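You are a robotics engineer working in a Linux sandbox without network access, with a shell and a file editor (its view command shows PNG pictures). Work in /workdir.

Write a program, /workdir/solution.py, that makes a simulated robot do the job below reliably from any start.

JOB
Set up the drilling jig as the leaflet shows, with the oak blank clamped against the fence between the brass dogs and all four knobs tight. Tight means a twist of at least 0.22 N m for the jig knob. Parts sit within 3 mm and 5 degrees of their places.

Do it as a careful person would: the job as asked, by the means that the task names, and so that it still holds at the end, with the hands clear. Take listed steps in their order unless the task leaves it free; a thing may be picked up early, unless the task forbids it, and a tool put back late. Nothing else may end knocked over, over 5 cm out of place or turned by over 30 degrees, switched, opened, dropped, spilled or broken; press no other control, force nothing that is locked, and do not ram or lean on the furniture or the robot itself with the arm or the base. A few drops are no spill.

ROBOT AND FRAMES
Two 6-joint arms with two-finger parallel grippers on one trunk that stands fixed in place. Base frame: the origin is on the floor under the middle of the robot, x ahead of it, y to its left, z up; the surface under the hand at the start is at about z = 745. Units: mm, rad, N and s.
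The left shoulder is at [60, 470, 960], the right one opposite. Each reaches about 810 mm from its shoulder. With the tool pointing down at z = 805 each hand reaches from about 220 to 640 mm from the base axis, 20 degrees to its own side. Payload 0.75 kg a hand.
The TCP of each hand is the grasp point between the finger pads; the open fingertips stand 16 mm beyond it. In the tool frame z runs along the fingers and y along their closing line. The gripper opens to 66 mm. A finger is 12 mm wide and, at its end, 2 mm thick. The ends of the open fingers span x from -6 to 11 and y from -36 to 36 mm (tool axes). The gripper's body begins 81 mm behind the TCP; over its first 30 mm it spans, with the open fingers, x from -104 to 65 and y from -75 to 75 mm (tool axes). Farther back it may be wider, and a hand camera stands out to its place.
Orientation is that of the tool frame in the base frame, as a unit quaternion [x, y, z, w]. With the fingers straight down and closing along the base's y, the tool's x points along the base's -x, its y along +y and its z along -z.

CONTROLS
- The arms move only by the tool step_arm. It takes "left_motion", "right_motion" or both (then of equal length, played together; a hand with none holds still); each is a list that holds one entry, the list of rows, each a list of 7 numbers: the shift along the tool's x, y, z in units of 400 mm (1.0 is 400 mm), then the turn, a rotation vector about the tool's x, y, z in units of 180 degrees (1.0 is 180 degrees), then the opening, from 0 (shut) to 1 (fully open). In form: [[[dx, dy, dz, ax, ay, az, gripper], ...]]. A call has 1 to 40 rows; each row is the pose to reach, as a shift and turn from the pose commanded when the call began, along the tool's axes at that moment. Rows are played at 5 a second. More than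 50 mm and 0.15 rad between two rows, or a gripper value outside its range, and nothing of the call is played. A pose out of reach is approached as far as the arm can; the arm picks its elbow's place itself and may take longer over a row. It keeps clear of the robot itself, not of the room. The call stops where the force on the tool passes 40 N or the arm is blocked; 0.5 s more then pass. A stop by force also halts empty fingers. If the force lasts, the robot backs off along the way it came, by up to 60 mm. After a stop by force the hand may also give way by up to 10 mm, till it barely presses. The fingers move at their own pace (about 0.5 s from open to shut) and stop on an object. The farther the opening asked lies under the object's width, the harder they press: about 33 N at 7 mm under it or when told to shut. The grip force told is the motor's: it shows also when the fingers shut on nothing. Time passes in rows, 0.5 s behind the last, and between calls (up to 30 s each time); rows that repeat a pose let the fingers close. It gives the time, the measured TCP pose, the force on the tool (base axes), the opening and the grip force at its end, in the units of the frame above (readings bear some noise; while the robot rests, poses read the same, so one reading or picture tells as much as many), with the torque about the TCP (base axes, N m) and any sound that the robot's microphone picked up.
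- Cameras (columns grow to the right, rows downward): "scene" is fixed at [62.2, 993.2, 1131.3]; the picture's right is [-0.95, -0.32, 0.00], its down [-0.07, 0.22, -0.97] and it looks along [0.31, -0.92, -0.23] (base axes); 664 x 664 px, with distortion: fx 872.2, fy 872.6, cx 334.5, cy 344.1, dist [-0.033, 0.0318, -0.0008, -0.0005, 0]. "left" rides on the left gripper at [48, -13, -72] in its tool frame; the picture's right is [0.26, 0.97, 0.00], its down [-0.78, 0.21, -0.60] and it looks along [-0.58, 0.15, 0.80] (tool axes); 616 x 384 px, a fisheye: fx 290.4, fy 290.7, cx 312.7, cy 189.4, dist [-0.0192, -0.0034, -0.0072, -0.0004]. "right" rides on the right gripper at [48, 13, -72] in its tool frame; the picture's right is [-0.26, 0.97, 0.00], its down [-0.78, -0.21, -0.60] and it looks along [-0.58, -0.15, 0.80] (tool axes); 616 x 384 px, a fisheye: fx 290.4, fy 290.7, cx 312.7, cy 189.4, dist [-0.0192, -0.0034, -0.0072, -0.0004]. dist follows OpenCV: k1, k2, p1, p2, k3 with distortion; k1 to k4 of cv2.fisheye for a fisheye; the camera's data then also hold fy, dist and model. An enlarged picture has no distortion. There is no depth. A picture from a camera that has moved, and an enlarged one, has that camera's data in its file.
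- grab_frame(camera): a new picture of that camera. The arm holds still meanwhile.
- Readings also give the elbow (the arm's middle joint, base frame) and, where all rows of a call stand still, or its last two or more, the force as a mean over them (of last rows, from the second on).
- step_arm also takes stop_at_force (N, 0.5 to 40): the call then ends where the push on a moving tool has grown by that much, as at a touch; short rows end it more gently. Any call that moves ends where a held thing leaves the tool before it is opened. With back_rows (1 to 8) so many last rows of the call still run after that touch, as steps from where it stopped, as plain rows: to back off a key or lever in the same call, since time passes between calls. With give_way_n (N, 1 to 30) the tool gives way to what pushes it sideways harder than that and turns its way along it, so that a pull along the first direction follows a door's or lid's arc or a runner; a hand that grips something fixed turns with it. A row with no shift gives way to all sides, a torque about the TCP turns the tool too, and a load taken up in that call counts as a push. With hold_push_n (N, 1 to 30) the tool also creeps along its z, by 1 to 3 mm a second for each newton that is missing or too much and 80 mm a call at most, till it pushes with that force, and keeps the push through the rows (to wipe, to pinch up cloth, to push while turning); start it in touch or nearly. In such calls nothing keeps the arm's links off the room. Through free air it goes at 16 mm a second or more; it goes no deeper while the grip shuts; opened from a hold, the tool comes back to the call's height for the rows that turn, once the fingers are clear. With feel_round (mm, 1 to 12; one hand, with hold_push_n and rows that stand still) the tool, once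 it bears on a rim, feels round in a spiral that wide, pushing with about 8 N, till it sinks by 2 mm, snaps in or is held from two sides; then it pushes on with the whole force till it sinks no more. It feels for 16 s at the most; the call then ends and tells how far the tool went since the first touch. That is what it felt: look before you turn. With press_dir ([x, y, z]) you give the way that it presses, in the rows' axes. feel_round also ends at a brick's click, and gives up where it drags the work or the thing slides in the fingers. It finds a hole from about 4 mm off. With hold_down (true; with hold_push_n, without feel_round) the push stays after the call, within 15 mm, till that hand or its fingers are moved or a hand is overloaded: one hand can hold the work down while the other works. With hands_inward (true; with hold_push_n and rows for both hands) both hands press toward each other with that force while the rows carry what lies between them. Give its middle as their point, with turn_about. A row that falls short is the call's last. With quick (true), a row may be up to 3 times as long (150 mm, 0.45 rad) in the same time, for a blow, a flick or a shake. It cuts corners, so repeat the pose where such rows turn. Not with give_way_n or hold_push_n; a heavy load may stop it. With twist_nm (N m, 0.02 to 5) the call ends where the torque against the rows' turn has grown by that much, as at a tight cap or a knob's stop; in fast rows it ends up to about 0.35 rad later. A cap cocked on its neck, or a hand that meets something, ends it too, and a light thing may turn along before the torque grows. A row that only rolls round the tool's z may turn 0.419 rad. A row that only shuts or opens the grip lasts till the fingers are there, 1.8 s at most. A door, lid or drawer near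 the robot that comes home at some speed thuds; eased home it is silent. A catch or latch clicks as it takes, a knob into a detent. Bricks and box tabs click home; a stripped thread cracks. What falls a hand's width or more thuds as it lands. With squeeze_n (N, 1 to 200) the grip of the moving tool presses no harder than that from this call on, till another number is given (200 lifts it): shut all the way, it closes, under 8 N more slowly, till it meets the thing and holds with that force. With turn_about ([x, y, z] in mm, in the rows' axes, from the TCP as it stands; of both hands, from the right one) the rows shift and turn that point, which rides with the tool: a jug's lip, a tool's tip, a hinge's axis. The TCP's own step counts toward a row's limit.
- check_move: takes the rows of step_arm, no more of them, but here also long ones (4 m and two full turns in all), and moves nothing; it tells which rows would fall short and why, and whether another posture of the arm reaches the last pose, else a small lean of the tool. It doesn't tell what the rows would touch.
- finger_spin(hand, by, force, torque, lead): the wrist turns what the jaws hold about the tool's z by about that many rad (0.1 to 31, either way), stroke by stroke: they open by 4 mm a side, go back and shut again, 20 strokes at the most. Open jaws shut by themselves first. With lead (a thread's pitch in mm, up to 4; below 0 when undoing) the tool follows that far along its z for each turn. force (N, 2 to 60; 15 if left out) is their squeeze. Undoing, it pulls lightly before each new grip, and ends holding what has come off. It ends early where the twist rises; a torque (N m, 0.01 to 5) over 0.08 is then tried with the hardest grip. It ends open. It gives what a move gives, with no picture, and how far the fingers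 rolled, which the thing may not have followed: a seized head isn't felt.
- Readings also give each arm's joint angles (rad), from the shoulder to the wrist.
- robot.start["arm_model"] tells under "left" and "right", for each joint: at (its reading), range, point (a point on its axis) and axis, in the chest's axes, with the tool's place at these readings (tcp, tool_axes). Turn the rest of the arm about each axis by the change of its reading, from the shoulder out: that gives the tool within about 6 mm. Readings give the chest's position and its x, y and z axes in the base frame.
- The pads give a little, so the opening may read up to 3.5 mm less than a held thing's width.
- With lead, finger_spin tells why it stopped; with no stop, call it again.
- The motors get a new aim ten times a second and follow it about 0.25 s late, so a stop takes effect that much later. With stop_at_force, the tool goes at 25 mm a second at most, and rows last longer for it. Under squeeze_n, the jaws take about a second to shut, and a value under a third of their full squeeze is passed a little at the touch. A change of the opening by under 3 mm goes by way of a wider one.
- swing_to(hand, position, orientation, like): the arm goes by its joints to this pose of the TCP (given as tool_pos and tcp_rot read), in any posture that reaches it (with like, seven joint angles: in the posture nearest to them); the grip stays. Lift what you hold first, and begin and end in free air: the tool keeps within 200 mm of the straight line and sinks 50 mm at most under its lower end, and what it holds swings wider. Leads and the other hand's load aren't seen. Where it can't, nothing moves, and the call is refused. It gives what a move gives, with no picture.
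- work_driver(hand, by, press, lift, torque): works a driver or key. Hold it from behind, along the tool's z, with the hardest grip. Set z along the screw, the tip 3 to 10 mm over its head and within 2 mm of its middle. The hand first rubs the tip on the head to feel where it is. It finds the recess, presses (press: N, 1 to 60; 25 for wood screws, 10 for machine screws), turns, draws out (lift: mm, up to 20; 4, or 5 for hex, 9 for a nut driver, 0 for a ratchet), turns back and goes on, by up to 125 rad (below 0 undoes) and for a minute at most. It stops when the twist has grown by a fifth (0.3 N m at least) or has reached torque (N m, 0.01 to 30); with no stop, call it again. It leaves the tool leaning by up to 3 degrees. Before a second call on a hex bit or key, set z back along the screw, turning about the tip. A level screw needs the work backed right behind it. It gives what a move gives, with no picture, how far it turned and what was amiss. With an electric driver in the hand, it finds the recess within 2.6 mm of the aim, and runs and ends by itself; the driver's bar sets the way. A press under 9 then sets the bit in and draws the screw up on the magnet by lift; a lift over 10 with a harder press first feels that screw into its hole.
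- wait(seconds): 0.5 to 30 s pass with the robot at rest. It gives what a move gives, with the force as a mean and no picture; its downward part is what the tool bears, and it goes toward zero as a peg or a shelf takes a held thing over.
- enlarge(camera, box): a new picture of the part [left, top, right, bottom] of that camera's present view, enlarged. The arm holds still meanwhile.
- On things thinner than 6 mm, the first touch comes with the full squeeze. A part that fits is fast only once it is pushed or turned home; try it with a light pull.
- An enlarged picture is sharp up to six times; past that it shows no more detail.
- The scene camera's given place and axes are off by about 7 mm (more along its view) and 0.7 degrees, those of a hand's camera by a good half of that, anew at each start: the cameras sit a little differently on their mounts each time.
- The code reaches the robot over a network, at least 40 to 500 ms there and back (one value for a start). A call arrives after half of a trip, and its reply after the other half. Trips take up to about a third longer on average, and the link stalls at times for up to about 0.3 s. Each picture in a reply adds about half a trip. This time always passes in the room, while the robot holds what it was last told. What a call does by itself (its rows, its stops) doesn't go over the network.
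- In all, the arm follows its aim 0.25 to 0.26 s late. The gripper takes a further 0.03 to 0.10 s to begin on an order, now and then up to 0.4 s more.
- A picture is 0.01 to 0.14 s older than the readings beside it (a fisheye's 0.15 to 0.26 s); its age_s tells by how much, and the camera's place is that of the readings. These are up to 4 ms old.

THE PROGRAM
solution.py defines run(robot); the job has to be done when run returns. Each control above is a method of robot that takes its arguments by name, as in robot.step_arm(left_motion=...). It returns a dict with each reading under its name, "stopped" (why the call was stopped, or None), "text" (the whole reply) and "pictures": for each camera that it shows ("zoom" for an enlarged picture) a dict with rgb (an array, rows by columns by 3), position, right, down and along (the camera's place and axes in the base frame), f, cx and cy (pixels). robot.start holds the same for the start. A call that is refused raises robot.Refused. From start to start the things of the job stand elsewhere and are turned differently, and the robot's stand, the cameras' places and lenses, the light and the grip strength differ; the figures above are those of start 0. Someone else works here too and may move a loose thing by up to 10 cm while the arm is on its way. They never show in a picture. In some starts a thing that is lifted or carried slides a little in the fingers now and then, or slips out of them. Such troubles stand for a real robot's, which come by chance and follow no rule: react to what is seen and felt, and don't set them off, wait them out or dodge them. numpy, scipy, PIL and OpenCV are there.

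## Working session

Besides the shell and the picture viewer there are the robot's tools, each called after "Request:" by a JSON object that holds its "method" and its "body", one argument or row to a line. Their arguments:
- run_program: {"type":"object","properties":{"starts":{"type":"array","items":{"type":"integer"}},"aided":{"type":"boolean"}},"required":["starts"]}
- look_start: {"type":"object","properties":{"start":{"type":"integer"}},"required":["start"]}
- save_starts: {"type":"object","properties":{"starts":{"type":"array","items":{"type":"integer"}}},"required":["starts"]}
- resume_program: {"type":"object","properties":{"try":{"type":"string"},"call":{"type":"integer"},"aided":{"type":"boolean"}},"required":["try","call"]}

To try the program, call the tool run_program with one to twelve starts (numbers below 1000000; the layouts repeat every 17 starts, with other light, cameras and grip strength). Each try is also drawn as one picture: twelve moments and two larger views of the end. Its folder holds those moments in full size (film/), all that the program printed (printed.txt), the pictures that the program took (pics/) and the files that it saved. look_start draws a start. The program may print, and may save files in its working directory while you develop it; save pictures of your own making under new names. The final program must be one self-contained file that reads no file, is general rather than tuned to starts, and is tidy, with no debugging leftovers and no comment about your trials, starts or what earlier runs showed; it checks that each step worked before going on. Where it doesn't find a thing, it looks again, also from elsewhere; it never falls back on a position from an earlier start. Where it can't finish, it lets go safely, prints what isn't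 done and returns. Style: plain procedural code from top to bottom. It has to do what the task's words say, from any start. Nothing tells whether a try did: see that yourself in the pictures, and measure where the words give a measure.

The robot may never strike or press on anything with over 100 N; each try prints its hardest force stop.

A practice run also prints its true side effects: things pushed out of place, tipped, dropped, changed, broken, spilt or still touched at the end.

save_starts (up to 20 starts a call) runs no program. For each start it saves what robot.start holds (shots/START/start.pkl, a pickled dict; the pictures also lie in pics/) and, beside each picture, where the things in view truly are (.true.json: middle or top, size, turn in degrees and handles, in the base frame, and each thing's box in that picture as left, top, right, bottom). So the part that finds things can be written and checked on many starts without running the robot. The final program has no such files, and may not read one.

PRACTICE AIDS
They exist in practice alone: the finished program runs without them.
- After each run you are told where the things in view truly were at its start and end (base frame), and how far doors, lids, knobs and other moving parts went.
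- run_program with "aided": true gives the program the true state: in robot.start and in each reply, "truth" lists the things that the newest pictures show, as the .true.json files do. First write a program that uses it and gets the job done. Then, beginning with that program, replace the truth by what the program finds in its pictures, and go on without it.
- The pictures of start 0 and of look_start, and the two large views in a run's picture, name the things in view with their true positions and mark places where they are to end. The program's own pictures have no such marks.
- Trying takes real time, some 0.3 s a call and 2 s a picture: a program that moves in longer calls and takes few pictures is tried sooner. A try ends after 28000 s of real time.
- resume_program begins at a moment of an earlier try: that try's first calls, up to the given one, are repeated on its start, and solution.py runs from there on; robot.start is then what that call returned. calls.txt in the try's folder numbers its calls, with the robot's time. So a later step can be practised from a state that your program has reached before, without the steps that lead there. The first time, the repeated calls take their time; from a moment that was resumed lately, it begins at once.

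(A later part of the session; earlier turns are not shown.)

```bash
cd /workdir; cat src/p3.py src/p4.py
```

```text
# ---------------------------------------------------------------- clearance and travel

MAP_LOW, MAP_SIZE = np.array([50, -950]), (1700, 900)


def block(low, high, step):
    """Points on the faces of a box."""
    grid = np.stack(np.meshgrid(*[np.linspace(a, b, int((b - a) / step) + 2) for a, b in zip(low, high)]), -1).reshape(-1, 3)
    return grid[np.any(np.isclose(grid, low) | np.isclose(grid, high), 1)]


def finger_points():
    slices = []
    for z in np.r_[np.arange(16, -30, -2.0), np.arange(-30, -63, -4.0)]:
        x0, x1, y0, y1 = (np.interp(-z, -FINGER[:, 0], FINGER[:, k]) for k in range(1, 5))
        ring = block((x0, y0, 0), (x1, y1, 9), 4)
        slices.append(ring[np.isclose(ring[:, 2], 3)] * [1, 1, 0] + z * Z)
    return np.vstack(slices)


ONE_FINGER = finger_points()
BODY = np.vstack([block((-22, -75, -111), (22, 75, -68), 10), block((22, -26, -111), (65, 26, -81), 9),
                  block((38, -25, -90), (60, 25, -68), 7), block((-104, -30, -125), (-22, 30, -81), 10),
                  block((-38, -40, -240), (38, 40, -111), 14)])


def fingers(opening):
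    one = ONE_FINGER + opening / 2 * Y
    return np.vstack([one, one * [1, -1, 1]])


def solid_corners(solid):
    x, y, half_x, half_y, bottom, top = solid
    if half_y:
        rim = np.array([[-1, -1], [1, -1], [1, 1], [-1, 1]]) * [half_x, half_y]
    else:
        rim = half_x * np.c_[np.cos(np.arange(16) * np.pi / 8), np.sin(np.arange(16) * np.pi / 8)]
    return np.vstack([np.c_[rim + [x, y], np.full(len(rim), z)] for z in (bottom, top)])


def part_points(kind):
    shape = SHAPES[kind]
    return np.vstack([shape['edges'][:, :3]] + [solid_corners(solid) for solid in shape['solids']])


def things(*left_out):
    """Kind and pose of the plate and of every part that lies somewhere known."""
    return [(p['kind'], p['pose']) for p in [WORLD['plate']] + PARTS
            if p['pose'] is not None and not any(p is other for other in left_out)]


def raise_map(heights, corners, z):
    hull = cv2.convexHull((corners[:, :2] - MAP_LOW).astype(np.float32))[:, 0]
    x0, y0 = np.maximum(hull.min(0).astype(int) - 1, 0)
    x1, y1 = np.maximum(hull.max(0).astype(int) + 2, 0)
    window = heights[y0:y1, x0:x1]
    if window.size:
        inside = np.zeros(window.shape, np.uint8)
        cv2.fillConvexPoly(inside, np.round((hull - [x0, y0]) * 16).astype(np.int32), 1, shift=4)
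        np.maximum(window, inside * np.float32(z), out=window)


def height_map(items, leaflet=True):
    """How high the room reaches over each square millimetre, with the given things in it."""
    heights = np.full(MAP_SIZE, TABLE, np.float32)
    heights[:, :170 - MAP_LOW[0]] = 840
    (x0, y0), (x1, y1) = WORLD['mat']
    raise_map(heights, np.array([[x0, y0], [x1, y0], [x1, y1], [x0, y1]]), MAT)
    for rise in range(0, 280 * leaflet, 10):
        foot, middle = x1 + 5 + 0.55 * rise, (y0 + y1) / 2
        raise_map(heights, np.array([[x, middle + y] for x in (foot, foot + 200) for y in (-230, 230)]), TABLE + rise + 10)
    for kind, T in items:
        for solid in SHAPES[kind]['solids']:
            corners = apply(T, solid_corners(solid))
            raise_map(heights, corners, corners[:, 2].max())
    return heights


def widened(heights, margin):
    return cv2.dilate(heights, cv2.getStructuringElement(cv2.MORPH_ELLIPSE, (2 * margin + 1,) * 2))


def headroom(heights, points):
    cells = np.clip(np.round(points[:, :2] - MAP_LOW).astype(int), 0, np.array(MAP_SIZE[::-1]) - 1)
    return float((points[:, 2] - heights[cells[:, 1], cells[:, 0]]).min())


def joints_near(h, T):
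    """Joints for T, or for the nearest pose towards the shoulder that the arm reaches."""
    back = (SHOULDER[h] - T[:3, 3]) * [1, 1, 0]
    for distance in (0, 4, 8, 14, 20, 30, 45):
        q = joints_for(h, shifted(T, back / length(back) * distance))
        if q is not None:
            return q
    return None


def moving_points(h):
    arm = ARMS[h]
    points = [fingers(arm['opening'])[::4], BODY[::2]]
    if arm['held']:
        points.append(apply(arm['held']['grip'], part_points(arm['held']['kind'])))
    return np.vstack(points)


def travel(h, goal, opening=None):
    """Rise as far as the way needs, swing across by the joints and sink onto the goal pose."""
    arm, other = ARMS[h], 'left' if h == 'right' else 'right'
    if not ARMS[other]['parked']:
        park(other)
    arm['parked'] = False
    return cross(h, goal, opening)


def cross(h, goal, opening=None):
    arm = ARMS[h]
    heights, points, start = widened(height_map(things()), 12), moving_points(h), true_pose(h)
    last, route = joints_near(h, goal), None
    if last is None:
        return False
    lowest = min(start[2, 3], goal[2, 3])
    for level in lowest + np.arange(0, 260, 15):
        up, down = (joints_near(h, shifted(T, max(level - T[2, 3], 0) * Z)) for T in (start, goal))
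        if up is None or down is None:
            continue
        route = [up, down, last]
        count = int(np.abs(down - up).max() / 0.04) + 2
        if all(headroom(heights, apply(true_pose(h, up + (down - up) * s), points)) > 14 for s in np.linspace(0, 1, count)):
            break
    route = [q for q, before in zip(route or [last], [arm['q']] + (route or [])) if np.abs(q - before).max() > 0.002]
    arrived = not route or not drive(h, route, 26.0 if arm['held'] else 38.0, opening, rest=2)['stopped']
    if arm['adrift']:
        resync(h, arm['command'])
    return arrived


def busy_hand():
    return 'left' if ARMS['right']['parked'] else 'right'


def park(h):
    side = np.sign(SHOULDER[h][1])
    cross(h, hand_pose([300, side * 440, 990], -side * 10 * DEG))
    ARMS[h]['parked'] = True


# ---------------------------------------------------------------- calibration

def viewpoint(h, target, distance, yaw, tilt, roll=0.0):
    """The tool pose from which the camera sees the target in the free space above the fingers."""
    T = hand_pose(target, yaw, tilt, roll)
    side = 13 * np.sign(-SHOULDER[h][1])
    return T @ pose(-(LENS + side * Y) - distance * np.array([-0.33, -side * 0.007, 0.94]))


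def bearing(h, point):
    return np.arctan2(point[1] - SHOULDER[h][1], point[0] - SHOULDER[h][0])


def add_sighting(view, found):
    relative = inv(view['camera']) @ found['pose']
    back = inv(relative)
    carry = np.block([[back[:3, :3], np.cross(back[:3, 3], back[:3, :3].T).T], [np.zeros((3, 3)), back[:3, :3]]])
    noise = carry @ np.diag([0.15] * 3 + [0.0005] * 3) ** 2 @ carry.T
    covariance = found['covariance'] + noise
    arm = ARMS[view['hand']]
    arm['sightings'].append((view['q'], arm['lens'] @ relative, np.linalg.cholesky(np.linalg.inv(covariance)).T))


def solve_errors():
    """Find the errors of both arms, and the plate's place, that explain all sightings of the plate."""
    scale = np.array([0.04] * 6 + [4.0] * 3 + [0.007] * 3 + [5.0] * 3 + [0.007] * 3)
    plate = WORLD['plate']

    def residuals(x):
        plate['pose'] = pose([x[0], x[1], MAT], rot(x[2] * Z))
        back, rows = inv(plate['pose']), [x[3:]]
        for h, errors in zip(ARMS, x[3:].reshape(2, 18)):
            set_errors(h, errors * scale)
            for q, relative, root in ARMS[h]['sightings']:
                D = back @ true_pose(h, q) @ ARMS[h]['mount'] @ relative
                rows.append(root @ np.r_[D[:3, 3], cv2.Rodrigues(D[:3, :3])[0].ravel()])
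        return np.concatenate(rows)

    x = np.concatenate([[*plate['pose'][:2, 3], heading(plate['pose'])]] + [arm['errors'] / scale for arm in ARMS.values()])
    for _ in range(3):
        r = residuals(x)
        J = np.array([(residuals(x + 1e-3 * e) - r) / 1e-3 for e in np.eye(len(x))]).T
        x = x - np.linalg.lstsq(J, r, rcond=None)[0]
    return np.linalg.norm(residuals(x)[36:].reshape(-1, 6), axis=1)


def calibration_poses(h, count):
    """Reachable, clear and widely differing poses from which an arm's camera sees the plate."""
    random = np.random.default_rng(1)
    centre = apply(WORLD['plate']['pose'], [0, 0, 30])
    heights, points = widened(height_map(things()), 25), moving_points(h)
    options = []
    for _ in range(2500):
        target = centre + random.uniform([-50, -70, 0], [30, 70, 0])
        T = viewpoint(h, target, random.uniform(190, 380), bearing(h, centre) + random.uniform(-100, 100) * DEG,
                      random.uniform(-30, 48) * DEG, random.uniform(-28, 28) * DEG)
        q = joints_for(h, T, 0.08)
        if q is not None and 900 < T[2, 3] < 1060 and T[0, 3] > 260 and abs(q[3]) < 1.2 and headroom(heights, apply(T, points)) > 55:
            options.append((q, T))
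    weight, chosen = np.array([3, 2, 1.5, 1.2, 1.5, 0.8]), [ARMS[h]['q']]
    poses = []
    while options and len(poses) < count:
        q, T = options.pop(int(np.argmax([min(length((q - c) * weight) for c in chosen) for q, _ in options])))
        chosen.append(q)
        poses.append((q, T))
    return poses


def calibrate(h, count):
    arm, views = ARMS[h], []
    poses = calibration_poses(h, count)
    while poses:
        travel(h, poses.pop(int(np.argmin([np.abs(q - arm['q']).max() for q, _ in poses])))[1])
        view = look(h)
        found = fit('plate', WORLD['plate']['pose'], [view], (15, 15, 15, 3, 3, 3), (16, 10, 6, 4, 3, 2, 2), by_colour=3)
        if found['match'] < 0.7:
            found = search_plate(view)
        if found and found['good'] > 60:
            add_sighting(view, found)
            misfit = solve_errors()
        views.append(view)
    print('calibrated', h, len(arm['sightings']), misfit)  # dev
    return views


def inspect(h, target, distance, yaw=0.0, steepest=-15):
    """Go where the camera sees the target from about that far, as steeply as the reach allows, and look."""
    heights, points = widened(height_map(things()), 12), moving_points(h)
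    for tilt in range(steepest, 46, 10):
        for turn in (0, 0.5, 1):
            T = viewpoint(h, target, distance, yaw + turn * wrap(bearing(h, target) - yaw), tilt * DEG)
            if joints_for(h, T, 0.03) is not None and headroom(heights, apply(T, points)) > 20:
                travel(h, T)
                return look(h)
    return None


def views_of(targets, distance, yaw=0.0, steepest=-15):
    """Look at each target, with the nearer hand or else the other."""
    views = []
    for target in targets:
        near, far = ('left', 'right') if target[1] > 0 else ('right', 'left')
        views.append(inspect(near, target, distance, yaw, steepest) or inspect(far, target, distance, yaw, steepest))
    return [view for view in views if view]


# ---------------------------------------------------------------- finding things

MAT_HALF = np.array([170.0, 400.0])
STOCK = {'fence': 1, 'blank': 1, 'insert': 1, 'arm': 2, 'dog': 2, 'post': 2, 'knob': 4, 'washer': 4}


def learn_tint(h, views):
    """The mat's colour in one camera, taken from all round the plate."""
    band = apply(WORLD['plate']['pose'], [[x, side * y, 0] for x in range(-200, 100, 10) for y in (175, 240, 310) for side in (-1, 1)])
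    colours = []
    for view in views:
        uv = project(view, band)
        colours.append(sample(view['rgb'], uv)[sample(view['clear'], uv) > 0])
    ARMS[h]['tint'] = np.median(np.vstack(colours), 0).astype(np.float32)


def measure_mat(views):
    low, high = WORLD['mat'] + [[-120], [120]]
    green, count = from_above(views, 'mat', MAT, low, high, 3)
    green = np.where(count > 0.02, green, 0.4).astype(np.float32)
    for _, x, y, _ in peaks(green, MAT_HALF[0] - 3, MAT_HALF[1] - 3, [0.0], low, 3, 12, 1, 0.2):
        WORLD['mat'] = np.array([x, y]) + [-MAT_HALF, MAT_HALF]


def rests(kind):
    """The ways a part can lie on a level surface: its pose about the middle of its footprint, the
    footprint's half sizes and its height."""
    solids = np.array(SHAPES[kind]['solids'])
    half_x, half_y, height = solids[:, 2].max(), solids[:, 3].max(), solids[:, 5].max()
    ways = [(pose(), half_x, half_y, height)]
    if kind == 'washer':
        ways.insert(0, (pose(8 * Z), half_x, half_y, height + 16))
    if kind in ('dog', 'post'):
        ways.append((pose([-height / 2, 0, half_x], rot(np.pi / 2 * Y)), height / 2, half_x, 2 * half_x))
    if kind in ('arm', 'fence', 'blank', 'insert'):
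        ways.append((pose([0, height / 2, half_y], rot(np.pi / 2 * X)), half_x, height / 2, 2 * half_y))
    return ways


def middle_of(kind, T):
    return apply(T, SHAPES[kind]['solids'][-1][5] / 2 * Z)


def within(point, kind, T):
    """Whether another part with its middle at the point would have to overlap this one."""
    _, _, half_x, half_y, _, top = np.array(SHAPES[kind]['solids']).max(0)
    x, y, z = apply(inv(T), point)
    return kind not in ('plate', 'strip') and abs(x) < half_x + 5 and abs(y) < (half_y or half_x) + 5 and -12 < z < top + 10 * (kind == 'washer')


def best_views(kind, T, views, count):
    def worth(view):
        uv = project(view, apply(T, SHAPES[kind]['edges'][::3, :3]))
        return (sample(mask_for(view, kind), uv) > 0).mean() / length(view['camera'][:3, 3] - T[:3, 3])
    return [view for view in sorted(views, key=worth)[::-1][:count] if worth(view) > 0]


def filled(kind, T, views, others):
    """How much of the part's supposed picture has its colour."""
    points = np.vstack([solid_corners(solid) for solid in SHAPES[kind]['solids']])
    centre = points.mean(0)
    points = apply(T, np.vstack([centre + (points - centre) * share for share in (0.45, 0.6, 0.75)]))
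    values, others = [], [other for other in others if other[0] != 'plate' or kind != 'inlay']
    for view in views:
        uv = project(view, points)
        seen = (sample(mask_for(view, kind), uv) > 0) & ~shadowed(points, view['camera'][:3, 3], others)
        values += list(sample(likeness(view, kind), uv)[seen])
    return float(np.mean(values)) if values else 0.0


def belief(kind, match, fill):
    """How sure a find is, from the shares of its edges and of its colour that are there. A vivid colour tells much."""
    return match * min(1.0, fill / 0.45) + 0.15 * (kind in ('dog', 'post', 'arm')) * ramp(fill, 0.5, 0.75)


def try_place(kind, start, views, others, level):
    """Fit a part from a rough pose; level: it lies flat on what is under it."""
    spread = (15, 15, 0.7, 0.4, 0.4, 15) if level else (15, 15, 6, 15, 15, 15)
    size = 290 / min(length(view['camera'][:3, 3] - start[:3, 3]) for view in views)
    found = fit(kind, start, views, spread, (max(10, 8 * size), 7, 5, 3, 3, 2, 2), others, by_colour=3)
    found['score'] = found['match'] * min(1, found['good'] / 25) - (0 if level else 0.06)
    return found


def search(kind, views, low, high, levels, most):
    """Parts of a kind that lie at about these levels within a rectangle and are not known yet, the surest first."""
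    others, candidates, period = things(), [], SHAPES[kind]['period']
    ground = height_map([(p['kind'], p['pose']) for p in [WORLD['plate']] + mounted()], False)
    for level, (way, (rest, half_x, half_y, height)) in product(levels, enumerate(rests(kind))):
        colour = from_above(views, kind, level + height / 2, low, high, 2)[0]
        yaws = np.arange(0, np.pi / 2 if half_x == half_y else np.pi, min(0.3, 8 / half_x)) if half_y else [0.0]
        for _, x, y, yaw in peaks(colour, half_x, half_y, yaws, low, 2, 6, STOCK[kind] + 3, 0.22):
            floor = -headroom(ground, np.array([[x, y, 0]]))
            for flip in (0, np.pi) if half_y and (kind == 'post' or period > 4) else (0, period / 2) if kind == 'knob' else (0,):
                start = pose([x, y, floor], rot((yaw + flip) * Z)) @ rest
                near = best_views(kind, start, views, 3)
                if not near or abs(floor - level) > 14:
                    continue
                found = try_place(kind, start, near, others, True)
                if found['match'] < 0.85 and len(near) > 1 and kind != 'washer':
                    found = max(found, try_place(kind, start, near, others, False), key=lambda f: f['score'])
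                doubts = sum(k == kind and length(p - middle_of(kind, found['pose'])) < 12 for k, p in WORLD['refuted'])
                candidates.append((found['score'] * 0.8 ** doubts * (0.95 if way else 1), found['pose'], near))
    chosen = []
    for _ in range(most):
        scores = [dict(score=belief(kind, score, filled(kind, T, near, others)), pose=T) for score, T, near in candidates
                  if not any(within(middle_of(kind, T), *thing) for thing in others)]
        if scores:
            chosen.append(max(scores, key=lambda found: found['score']))
            others.append((kind, chosen[-1]['pose']))
    return chosen


def mounted():
    return [part for part in PARTS if part['home'] is not None]


def loose(kind):
    return [part for part in PARTS if part['kind'] == kind and part['pose'] is not None and part['home'] is None]


def missing(kind):
    """The parts of a kind that are neither in a hand nor at a known place."""
    return [p for p in PARTS if p['kind'] == kind and p['pose'] is None and not any(arm['held'] is p for arm in ARMS.values())]


def locate(kinds, views, bounds, least, levels=(MAT - 3,)):
    """Give the missing parts the places that the views show; says whether none is missing then."""
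    for kind in kinds:
        parts = missing(kind)
        for part, found in zip(parts, search(kind, views, *bounds, levels, len(parts)) if parts and views else []):
            print('  found', kind, found['pose'][:3, 3], 'tilt %.0f score %.2f' % (np.degrees(np.arccos(min(1, found['pose'][2, 2]))), found['score']))  # dev
            if found['score'] > least:
                part['pose'] = found['pose']
    return not any(missing(kind) for kind in kinds)


def add_strips():
    """The washers lie in pairs on thin strips of wood, which the fingers have to miss."""
    washers = [part['pose'][:3, 3] for part in loose('washer')]
    for k, a in enumerate(washers):
        for b in washers[:k]:
            if length(a - b) < 85:
                PARTS.append(new_part('strip', pose([*(a + b)[:2] / 2, MAT], rot(np.arctan2(*(a - b)[1::-1]) * Z))))


def new_part(kind, T=None):
    """Home: its pose in the plate's frame once it is mounted. Failed: the grasps that did not work on it."""
    return dict(kind=kind, pose=T, home=None, failed=[], staged=0, nudged=0)


def round_the_plate(offsets):
    return [np.r_[WORLD['plate']['pose'][:2, 3] + offset, MAT] for offset in offsets]


def first_survey():
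    return views_of(round_the_plate([(70, 300), (-70, 300), (-200, 300), (-200, 70), (-200, -100), (-190, -340), (-50, -380), (90, -340)]), 290)


def second_survey():
    return views_of(round_the_plate([(40, -420), (-130, -420), (-130, -240), (40, -220), (-20, 0), (-170, -10), (-140, 220), (30, 220),
                                     (40, 390), (-140, 390)]), 250, 0.3)


def table_survey():
    return views_of([np.array([x, y, TABLE]) for y in range(700, -701, -200) for x in (250, 430, 610)], 270, -0.3)


def look_for(kind, last=None):
    """Seek a missing part: round the place where it was last, then all over the mat, then all over the table."""
    levels, count, views = (MAT - 3, MAT + 30, MAT + 48, MAT + 66), len(missing(kind)), []
    if last is not None:
        centre = np.r_[last[:2, 3], MAT]
        for yaw, offsets in ((0.0, [(-20, 45, 0), (20, -45, 0)]), (0.5, [(70, 60, 0), (-80, 60, 0), (-80, -60, 0), (70, -60, 0)])):
            views += views_of(centre + offsets, 250, yaw)
            reach = 135 + np.array(SHAPES[kind]['solids'])[:, 2].max()
            locate([kind], views, centre[:2] + [[-reach], [reach]], 0.6, levels)
            if len(missing(kind)) < count:
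                break
    for survey, margin, least in ((first_survey, 90, 0.6), (second_survey, 90, 0.53), (table_survey, 400, 0.45)):
        if len(missing(kind)) == count:
            views += survey()
            locate([kind], views, WORLD['mat'] + [[-min(margin, 120), -margin], [min(margin, 120), margin]], least, levels)
    WORLD['log'] += [('search', view, 'plate', WORLD['plate'].copy()) for view in views]  # dev
    return len(missing(kind)) < count
```

```bash
cd /workdir; cat src/p5.py; sed -n 1,200p src/p6.py
```

```text
# ---------------------------------------------------------------- choosing grasps

# width between the pads; heights of the fingertips and of the pads' contact in the
# part's frame; places along the part
HOLDS = {
    'insert': dict(width=50, depths=[(10, 14)], along=[0]),
    'fence': dict(width=28, depths=[(12, 24), (20, 28)], along=[0, 15, 30]),
    'blank': dict(width=50, depths=[(7, 12.5)], along=[0, 15, 30]),
    'arm': dict(width=24, depths=[(2.5, 8), (6.5, 10.5)], along=[-12, -30, 10, 30]),
    'dog': dict(width=19, depths=[(23, 31)], along=[0]),
    'post': dict(width=16, depths=[(21, 28)], along=[0]),
    'washer': dict(width=24, depths=[(-3, 1), (0.8, 1)], along=[0]),
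    'knob': dict(width=37, depths=[(9, 17)], along=[0]),
}
TILTS = (0, 8, 15, 22, 30, 37, 45, -10, -20, -30, -45)
MARGINS = {10: 0.0, 6: 0.5, 3: 1.5, 1: 3.5}
EASY = 4.4
FIRST_TURN = 40 * DEG


def grasp_at(along, yaw, tilt, tip, contact):
    """The tool's pose in a part's frame, with the lowest corner of the fingertips at the height tip."""
    corner = 5.2 * abs(np.sin(tilt))
    back = max((contact - tip - corner) / np.cos(tilt), 1.5)
    height = tip + corner + back * np.cos(tilt)
    return hand_pose([along, 0, height], yaw, tilt) @ pose([-2.6, 0, back - 16])


def grasps(kind):
    """Ways to hold a part: a cost, the tool's pose in the part's frame, the width between the
    pads and whether the hold is exact enough to put the part in."""
    hold, options = HOLDS[kind], []
    _, _, half_x, half_y, _, top = SHAPES[kind]['solids'][-1]
    for k, (tip, contact) in enumerate(hold['depths']):
        for n, along in enumerate(hold['along']):
            for yaw in {'arm': (0, np.pi), 'knob': (np.pi / 6,)}.get(kind, (0,)):
                for tilt in TILTS:
                    G = grasp_at(along if kind == 'arm' else -along * np.sign(tilt), yaw, tilt * DEG, tip, contact)
                    if kind == 'knob' and not tilt:
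                        G[:2, 3] = 0
                    body = apply(G, BODY)
                    over = (np.abs(body[:, 0]) < half_x + 8) & (np.abs(body[:, 1]) < (half_y or half_x) + 8)
                    if (tilt or not along or kind == 'arm') and not np.any(over & (body[:, 2] < top + 7)):
                        cost = (6 if kind == 'washer' else 0.8) * k + (0.4 if kind == 'arm' else 1.0) * n + (abs(tilt) / 18) ** 1.5 + (tilt < 0) * 0.3
                        options.append(dict(cost=cost, pose=G, width=hold['width'], exact=True, scrapes=0 < tip < 1))
    if kind in ('dog', 'post'):
        options += [dict(cost=2.0, pose=hand_pose([0, 0, 22], 0, tilt * DEG) @ pose([-2.6, 0, -11]), width=hold['width'], exact=False)
                    for tilt in (-110, -90, -70, 70, 90, 110)]
    if kind in ('arm', 'blank', 'insert', 'fence'):
        for roll in np.array([-90, -35, -15, 15, 35, 90]) * DEG:
            for along, yaw, tilt in [(a, y, t) for a in (0, -30, 30)[:1 + 2 * (kind == 'arm')] for y in (0, np.pi) for t in (0, 0.35, -0.35)]:
                depth = 3 - half_y / 2 if abs(roll) > 1 else 3 + abs(roll) * 3
                G = pose([along, 0, top / 2], rot(roll * X)) @ hand_pose([0, 0, 0], yaw, tilt) @ pose([-2.6, 0, depth - 16])
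                options.append(dict(cost=3.0 + abs(along) / 30 + abs(tilt), pose=G, exact=False,
                                    width=2 * half_y * np.cos(roll) + top * abs(np.sin(roll))))
    return options


GRASPS = {kind: grasps(kind) for kind in HOLDS}


def variants(kind, T, any_turn=False):
    """The poses that look the same as T, or that serve as well."""
    period = 0 if any_turn else SHAPES[kind]['period']
    if not period:
        level = np.cross(T[:3, 2], Z)
        if length(level) > 0.3:
            T = T @ spin(np.arctan2(-level @ T[:3, 0], level @ T[:3, 1]))
        period = np.pi / 12
    return [T @ spin(k * period) for k in range(round(2 * np.pi / period))]


def clearance_maps(items):
    heights = height_map(items)
    return {margin: widened(heights, margin) for margin in MARGINS}


def crowding(maps, T, opening):
    """A cost for how near the hand at T comes to its surroundings; infinite where it does not fit."""
    room = headroom(maps[6], apply(T, BODY))
    if room < 4:
        return np.inf
    tips = apply(T, fingers(opening))
    for margin, cost in MARGINS.items():
        if headroom(maps[margin], tips) > 0.5:
            return cost + max(0, 14 - room) / 8
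    return np.inf


def strain(h, T):
    """A cost for the arm's posture at T; infinite where it does not reach with some play."""
    q = joints_for(h, T, 0.03) if T[2, 2] < -0.55 and abs(T[2, 1]) < 0.68 else None
    if q is None or joints_for(h, shifted(T, 45 * Z)) is None:
        return np.inf
    return 3 * max(0, 0.85 - q[2]) + 4 * abs(T[2, 1]) + 0.15 * abs(q[5]) + 2 * max(0, abs(q[5]) - 2.7) + 0.3 * abs(q[3])


def holds_at(kind, T, maps, keys=None, turn=0.0):
    """For each hand and grasp that works on a part at T, and on through a turn, the cost and the look-alike pose to use."""
    options, alike = {}, variants(kind, T, bool(turn))
    for h, k in keys or [(h, k) for h in ARMS for k in range(len(GRASPS[kind]))]:
        grasp, best = GRASPS[kind][k], np.inf
        for cost, V in sorted(((strain(h, V @ grasp['pose']), V) for V in alike), key=lambda option: option[0]):
            if cost >= best:
                break
            cost += crowding(maps, V @ grasp['pose'], grasp['width'] + 4)
            if turn:
                end = V @ spin(turn) @ grasp['pose']
                cost = max(cost, strain(h, end) + crowding(maps, end, grasp['width'] + 4))
            if cost < best:
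                best, options[h, k] = cost, (cost, V)
    return options


def carry_plan(part, sources, targets):
    """The cheapest grasp that works at both ends of a carry."""
    plans = [dict(cost=GRASPS[part['kind']][k]['cost'] + cost + targets[h, k][0] + 1.5 * part['failed'].count((h, k)),
                  part=part, hand=h, key=(h, k), grasp=GRASPS[part['kind']][k], source=source, target=targets[h, k][1])
             for (h, k), (cost, source) in sources.items() if (h, k) in targets]
    return min(plans, key=lambda plan: plan['cost'], default=dict(cost=np.inf))


def free_spots(kind, rest, maps, count):
    """Places on the mat or the plate with room for a part that rests so, spread evenly."""
    low, high = WORLD['mat']
    footing = apply(rest, part_points(kind))[::3] * [1, 1, 0]
    period = np.pi * 2 if rest[2, 2] < 0.5 else min(SHAPES[kind]['period'], np.pi) * bool(SHAPES[kind]['solids'][0][3])
    places = [[x, y, MAT] for x in np.arange(low[0] + 25, high[0] - 24, 15) for y in np.arange(low[1] + 25, high[1] - 24, 15)]
    if kind == 'insert':
        places += list(apply(WORLD['plate']['pose'], [[-68, 0, 30], [-62, -112, 30], [-62, 112, 30]]))
    spots = []
    for place in places:
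        for yaw in np.arange(0, period + 0.01, np.pi / 6):
            T = pose(place, rot(yaw * Z))
            points = apply(T, footing)
            if headroom(maps[10], points) > -1 and np.all(points[:, :2] > low + 4) and np.all(points[:, :2] < high - 4):
                spots.append(T)
    chosen, apart = [], np.full(len(spots), np.inf)
    turns = 2 * np.pi / (period or 1)
    marks = np.array([[*T[:3, 3] * [1, 1, 9], 70 * np.cos(turns * heading(T)), 70 * np.sin(turns * heading(T))] for T in spots])
    for _ in range(min(count, len(spots))):
        chosen.append(int(apart.argmax()))
        apart = np.minimum(apart, np.linalg.norm(marks - marks[chosen[-1]], axis=1))
    return [spots[k] for k in chosen]


def leaning(kind, roll):
    """A bar's pose on one long edge, from which it falls flat when let go."""
    half_y = SHAPES[kind]['solids'][0][3]
    return pose([0, np.sign(roll) * half_y * (np.cos(roll) - 1), half_y * abs(np.sin(roll))], rot(roll * X))


def staging_plan(part, sources, targets, maps):
    """Set a part down where it can be taken anew: by the other hand, or the right way up."""
    kind, plans = part['kind'], []
    rolls = (0,) if any(GRASPS[kind][k]['exact'] for _, k in sources) or not SHAPES[kind]['solids'][0][3] else (0, 25, -25, 50, -50)
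    for spot in free_spots(kind, pose(), maps, 60):
        onward = carry_plan(new_part(kind), holds_at(kind, spot, maps, list(targets)), targets)['cost']
        for roll in rolls if onward < np.inf else ():
            first = carry_plan(part, sources, holds_at(kind, spot @ leaning(kind, roll * DEG), maps, list(sources)))
            plans.append(dict(first, cost=0.6 * first['cost'] + onward + 2, lands=spot))
    if kind in ('dog', 'post') and abs(part['pose'][2, 2]) < 0.5 and all(plan['cost'] > 14 for plan in plans):
        rest = rests(kind)[1][0]
        for spot in free_spots(kind, rest, maps, 60):
            there = holds_at(kind, spot @ rest, maps)
            onward = carry_plan(new_part(kind), there, holds_at(kind, spot, maps, list(there)))['cost'] if there else np.inf
            first = carry_plan(part, sources, there)
            plans.append(dict(first, cost=0.6 * first['cost'] + onward + 6, lands=spot @ rest))
    return min(plans, key=lambda plan: plan['cost'], default=dict(cost=np.inf))


def seats(kind, goal, maps):
    """The holds that are exact enough to put a part in at its goal."""
    exact = [(h, k) for h in ARMS for k, grasp in enumerate(GRASPS[kind]) if grasp['exact']]
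    return holds_at(kind, goal, maps, exact, -FIRST_TURN * (kind == 'knob'))


def plan_for(part, goal):
    """Carry a part to its goal with one grasp if that is easy, or else by way of another place."""
    kind, maps = part['kind'], clearance_maps(things(part))
    sources, targets = holds_at(kind, part['pose'], maps), seats(kind, goal, maps)
    best = carry_plan(part, sources, targets)
    if best['cost'] > EASY and kind != 'washer' and sources and targets:
        staged = staging_plan(part, sources, targets, maps)
        if staged['cost'] + 2 * part['staged'] < best['cost']:
            return staged
    return best


# ---------------------------------------------------------------- handling

SHOULDER_ONLY = np.eye(6)[1]


def line_to(h, T):
    """Joint targets along the straight line to a pose near by."""
    start = true_pose(h)
    d = gap(start, T)
    count = int(length(d[:3]) / 15 + length(d[3:]) / 0.15) + 1
    poses = [pose(start[:3, 3] + d[:3] * s, rot(d[3:] * s) @ start[:3, :3]) for s in np.arange(1, count + 1) / count]
    return [q for q in (joints_near(h, P) for P in poses) if q is not None] or [ARMS[h]['q']]


def move_to(h, T, pace, **options):
    return not drive(h, line_to(h, T), pace, **options)['stopped']


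def lever(h, point):
    """How a point of the tool moves, and how the tool turns, with each joint."""
    T, J = chain(h, ARMS[h]['q'], True)
    return np.vstack([J[:3] + np.cross(J[3:].T, T[:3, :3] @ point).T, J[3:]])


def miss_below(h, T, point):
    """By how much a point would miss its place in T if the shoulder alone lowered it, and that shoulder angle."""
    now, arc = true_pose(h), lever(h, point)[:, 1]
    miss = np.r_[apply(T, point) - apply(now, point), gap(now, T)[3:]]
    return miss - arc * miss[2] / arc[2], miss[2] / arc[2]


def wrist_step(h, point, miss):
    L, weight = lever(h, point), np.array([1, 1, 0, 15, 15, 80])
    L = L - np.outer(L[:, 1], L[2]) / L[2, 1]
    return np.r_[0, 0, 0, np.linalg.lstsq(L[:, 3:] * weight[:, None], miss * weight, rcond=None)[0]]


def poise(h, T, point, height, pace):
    """Go to where the shoulder alone would lower the tool by height onto T."""
    q = joints_near(h, T)
    if q is not None:
        move_to(h, true_pose(h, q + SHOULDER_ONLY * height / lever(h, point)[2, 1]), pace)


def line_up(h, T, point, within, turn_within=0.02):
    """The big joints stick and jump, so the wrist does the fine aiming over T."""
    for _ in range(4):
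        miss, fall = miss_below(h, T, point)
        if length(miss[:2]) > 3.5 or length(miss[3:5]) > 0.03 or fall < 0.003:
            poise(h, T, point, 12, 4.0)
            poise(h, T, point, 6, 2.0)
        elif length(miss[:2]) > within or abs(miss[5]) > turn_within:
            drive(h, [ARMS[h]['q'] + wrist_step(h, point, miss)], 1.0)
        else:
            break


def shoulder(h, angle, pace=2.0):
    return drive(h, [ARMS[h]['q'] + angle * SHOULDER_ONLY], pace, free=False)


def dab(h, T, point, push=0.011):
    """Lower the tool onto T by the shoulder, and on by an angle that presses with a few newtons."""
    return shoulder(h, miss_below(h, T, point)[1] + push)


def stir(h, T, point, radius, turn, phase):
    """Keep pressing and rub the point round its place in T."""
    arm, miss = ARMS[h], miss_below(h, T, point)[0]
    ring = [np.r_[radius * size * rot((phase + k * 1.1) * Z) @ X, 0, 0, turn * np.sin(1.9 * k + phase)]
            for k, size in enumerate([0.4, 0.6, 0.8, 1, 1, 1, 1, 1, 0.7, 0.5, 0])]
    commands = np.array(lead(h, arm['q'], [arm['q'] + wrist_step(h, point, miss + step) for step in ring], 9.0)[0])
    commands[:, 1] = arm['command'][1] + 0.002
    return send(h, commands)


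def set_fingers(h, opening, rows=4, **options):
    arm = ARMS[h]
    send(h, [arm['q'] + arm['lag'][:, 0]] * rows, float(np.clip(opening, 0, FULL_OPENING)), **options)
    return arm['width']


def holding(h):
    arm = ARMS[h]
    return -5 < arm['width'] - arm['held']['width'] < 3.5


def held_pose(h):
    return true_pose(h) @ ARMS[h]['held']['grip']


def widest_opening(part, T, width):
    """Share the free room round the part between the inside and the outside of the fingers."""
    heights = height_map(things(part))
    for extra in (14, 11, 8, 6):
        if headroom(widened(heights, extra // 2 - 1), apply(T, fingers(width + extra))) > 0.5:
            return min(width + extra, FULL_OPENING)
    return width + 4


def withdraw(h, opening=FULL_OPENING):
    """Draw the fingers out backwards, and rise."""
    T = true_pose(h)
    back = Z - T[:3, 2]
    move_to(h, shifted(T, back / length(back) * 22), 7.0, free=False)
    move_to(h, shifted(T, back / length(back) * 22 + 26 * Z), 13.0, opening=opening, rest=2)


def lose(part, T):
    """Note that a part is not at T, where it was thought to be."""
    part.update(pose=None, home=None, last=T)
    for arm in ARMS.values():
        if arm['held'] is part:
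            arm['held'] = None


def find_again(part, T, view):
    """The pose of a part that is to be picked up, from a close view; None if it is not there."""
    kind, others = part['kind'], things(part)
    spread = (4, 4, 1, 1, 1, 4 if SHAPES[kind]['period'] or abs(T[2, 2]) < 0.5 else 0.01)
    fits = [fit(kind, T, [view], spread, (10, 7, 4, 3, 2, 2), others, by_colour=2)]
    if fits[0]['match'] < 0.85:
        fits += [fit(kind, shifted(T, [dx, dy, 0]), [view], spread, (7, 4, 3, 2, 2), others) for dx, dy in product((0, -4, 4), repeat=2)]
    found = max(fits, key=lambda f: f['match'] * f['good'])
    fill = filled(kind, found['pose'], [view], others)
    WORLD['log'].append(('pick', view, kind, found))  # dev
    print('pick', kind, view['hand'], 'tilt %.0f' % np.degrees(np.arccos(-view['tool'][2, 2])), T[:3, 3], gap(T, found['pose'])[:3], 'match %.2f seen %.2f fill %.2f' % (found['match'], found['seen'], fill))  # dev
    there = belief(kind, found['match'], fill * 2.2) > 0.52 or (kind == 'washer' and found['match'] > 0.7)
    return found['pose'] if there else None


def pick(plan):
    """Look at the part once more from close by, grasp it and lift it clear."""
    part, h, G, width = plan['part'], plan['hand'], plan['grasp']['pose'], plan['grasp']['width']
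    arm = ARMS[h]
    part['failed'].append(plan['key'])
    if not travel(h, shifted(plan['source'] @ G, 48 * Z), FULL_OPENING):
        return False
    found = find_again(part, plan['source'], look(h))
    if found is None:
        WORLD['refuted'].append((part['kind'], middle_of(part['kind'], part['pose'])))
        lose(part, part['pose'])
        return False
    part['pose'], T = found, found @ G
    move_to(h, shifted(T, 22 * Z), 13.0, opening=widest_opening(part, T, width))
    poise(h, T, 10 * Z, 6, 4.0)
    line_up(h, T, 10 * Z, 1.0, 0.03)
    for _ in range(2):
        if miss_below(h, T, 10 * Z)[1] > 0.002:
            dab(h, T, 10 * Z, 0.0)
    miss = apply(T, 10 * Z) - apply(true_pose(h), 10 * Z)  # dev
    opening = arm['opening']
    if plan['grasp'].get('scrapes') or miss_below(h, T, 10 * Z)[1] > 0.006:
        dab(h, T, 10 * Z, 0.008 * plan['grasp'].get('scrapes', 0))
        send(h, [arm['command']] * 5, 0)
    else:
        set_fingers(h, 0, 5)
    part.update(grip=inv(true_pose(h)) @ part['pose'], width=width, last=part['pose'], pose=None)
    part['grip'][1, 3] -= apply(part['grip'], apply(G, 12 * Z))[1]
    arm['held'] = part
    print('  miss', miss, apply(T, 10 * Z) - apply(true_pose(h), 10 * Z), 'width', arm['width'])  # dev
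    if holding(h):
        move_to(h, shifted(true_pose(h), 30 * Z), 10.0, free=False)
    if not holding(h):
        lose(part, part['last'])
        set_fingers(h, opening)
        withdraw(h)
    return arm['held'] is part


def let_go(h, spare=4.0):
    """Open the fingers a little and draw them out."""
    part, T = ARMS[h]['held'], held_pose(h)
    if holding(h):
        part['pose'], ARMS[h]['held'] = T, None
    else:
        lose(part, T)
    set_fingers(h, part['width'] + spare)
    withdraw(h)


def measure_grip(h, view):
    """Correct where the held part sits in the fingers from a picture of it; it may have slid or swung there."""
    part, tool = ARMS[h]['held'], view['tool']
    kind, reaches = part['kind'], (8, 6, 4, 3, 2, 2)
    found = fit(kind, tool @ part['grip'], [view], (2, 0.7, 1.5, 1.5, 3, 1.5), reaches, frame=tool)
    if found['match'] < 0.8:
        starts = [tool @ about(8 * Z, [dx, 0, dz, 0, swing, 0]) @ part['grip']
                  for dx, dz, swing in product((-5, 0, 5), (-4, 0, 5), (-0.3, -0.12, 0, 0.12, 0.3))]
        other = max((fit(kind, T, [view], (3, 1, 3, 2, 6, 2), reaches, frame=tool) for T in starts), key=lambda f: f['good'] * f['match'])
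        print('  regrip? %.2f %d -> %.2f %d' % (found['match'], found['good'], other['match'], other['good']), gap(found['pose'], other['pose']) * [1, 1, 1, 57, 57, 57])  # dev
        if other['match'] > found['match'] + 0.15 and other['good'] > max(found['good'], 18):
            found = other
    WORLD['log'].append(('grip', view, kind, found))  # dev
    print('  grip', gap(part['grip'], inv(tool) @ found['pose']) * [1, 1, 1, 57, 57, 57], 'match %.2f good %d' % (found['match'], found['good']), np.sqrt(np.diag(found['covariance'])) * [1, 1, 1, 57, 57, 57])  # dev
    part['grip'] = inv(tool) @ found['pose']
```

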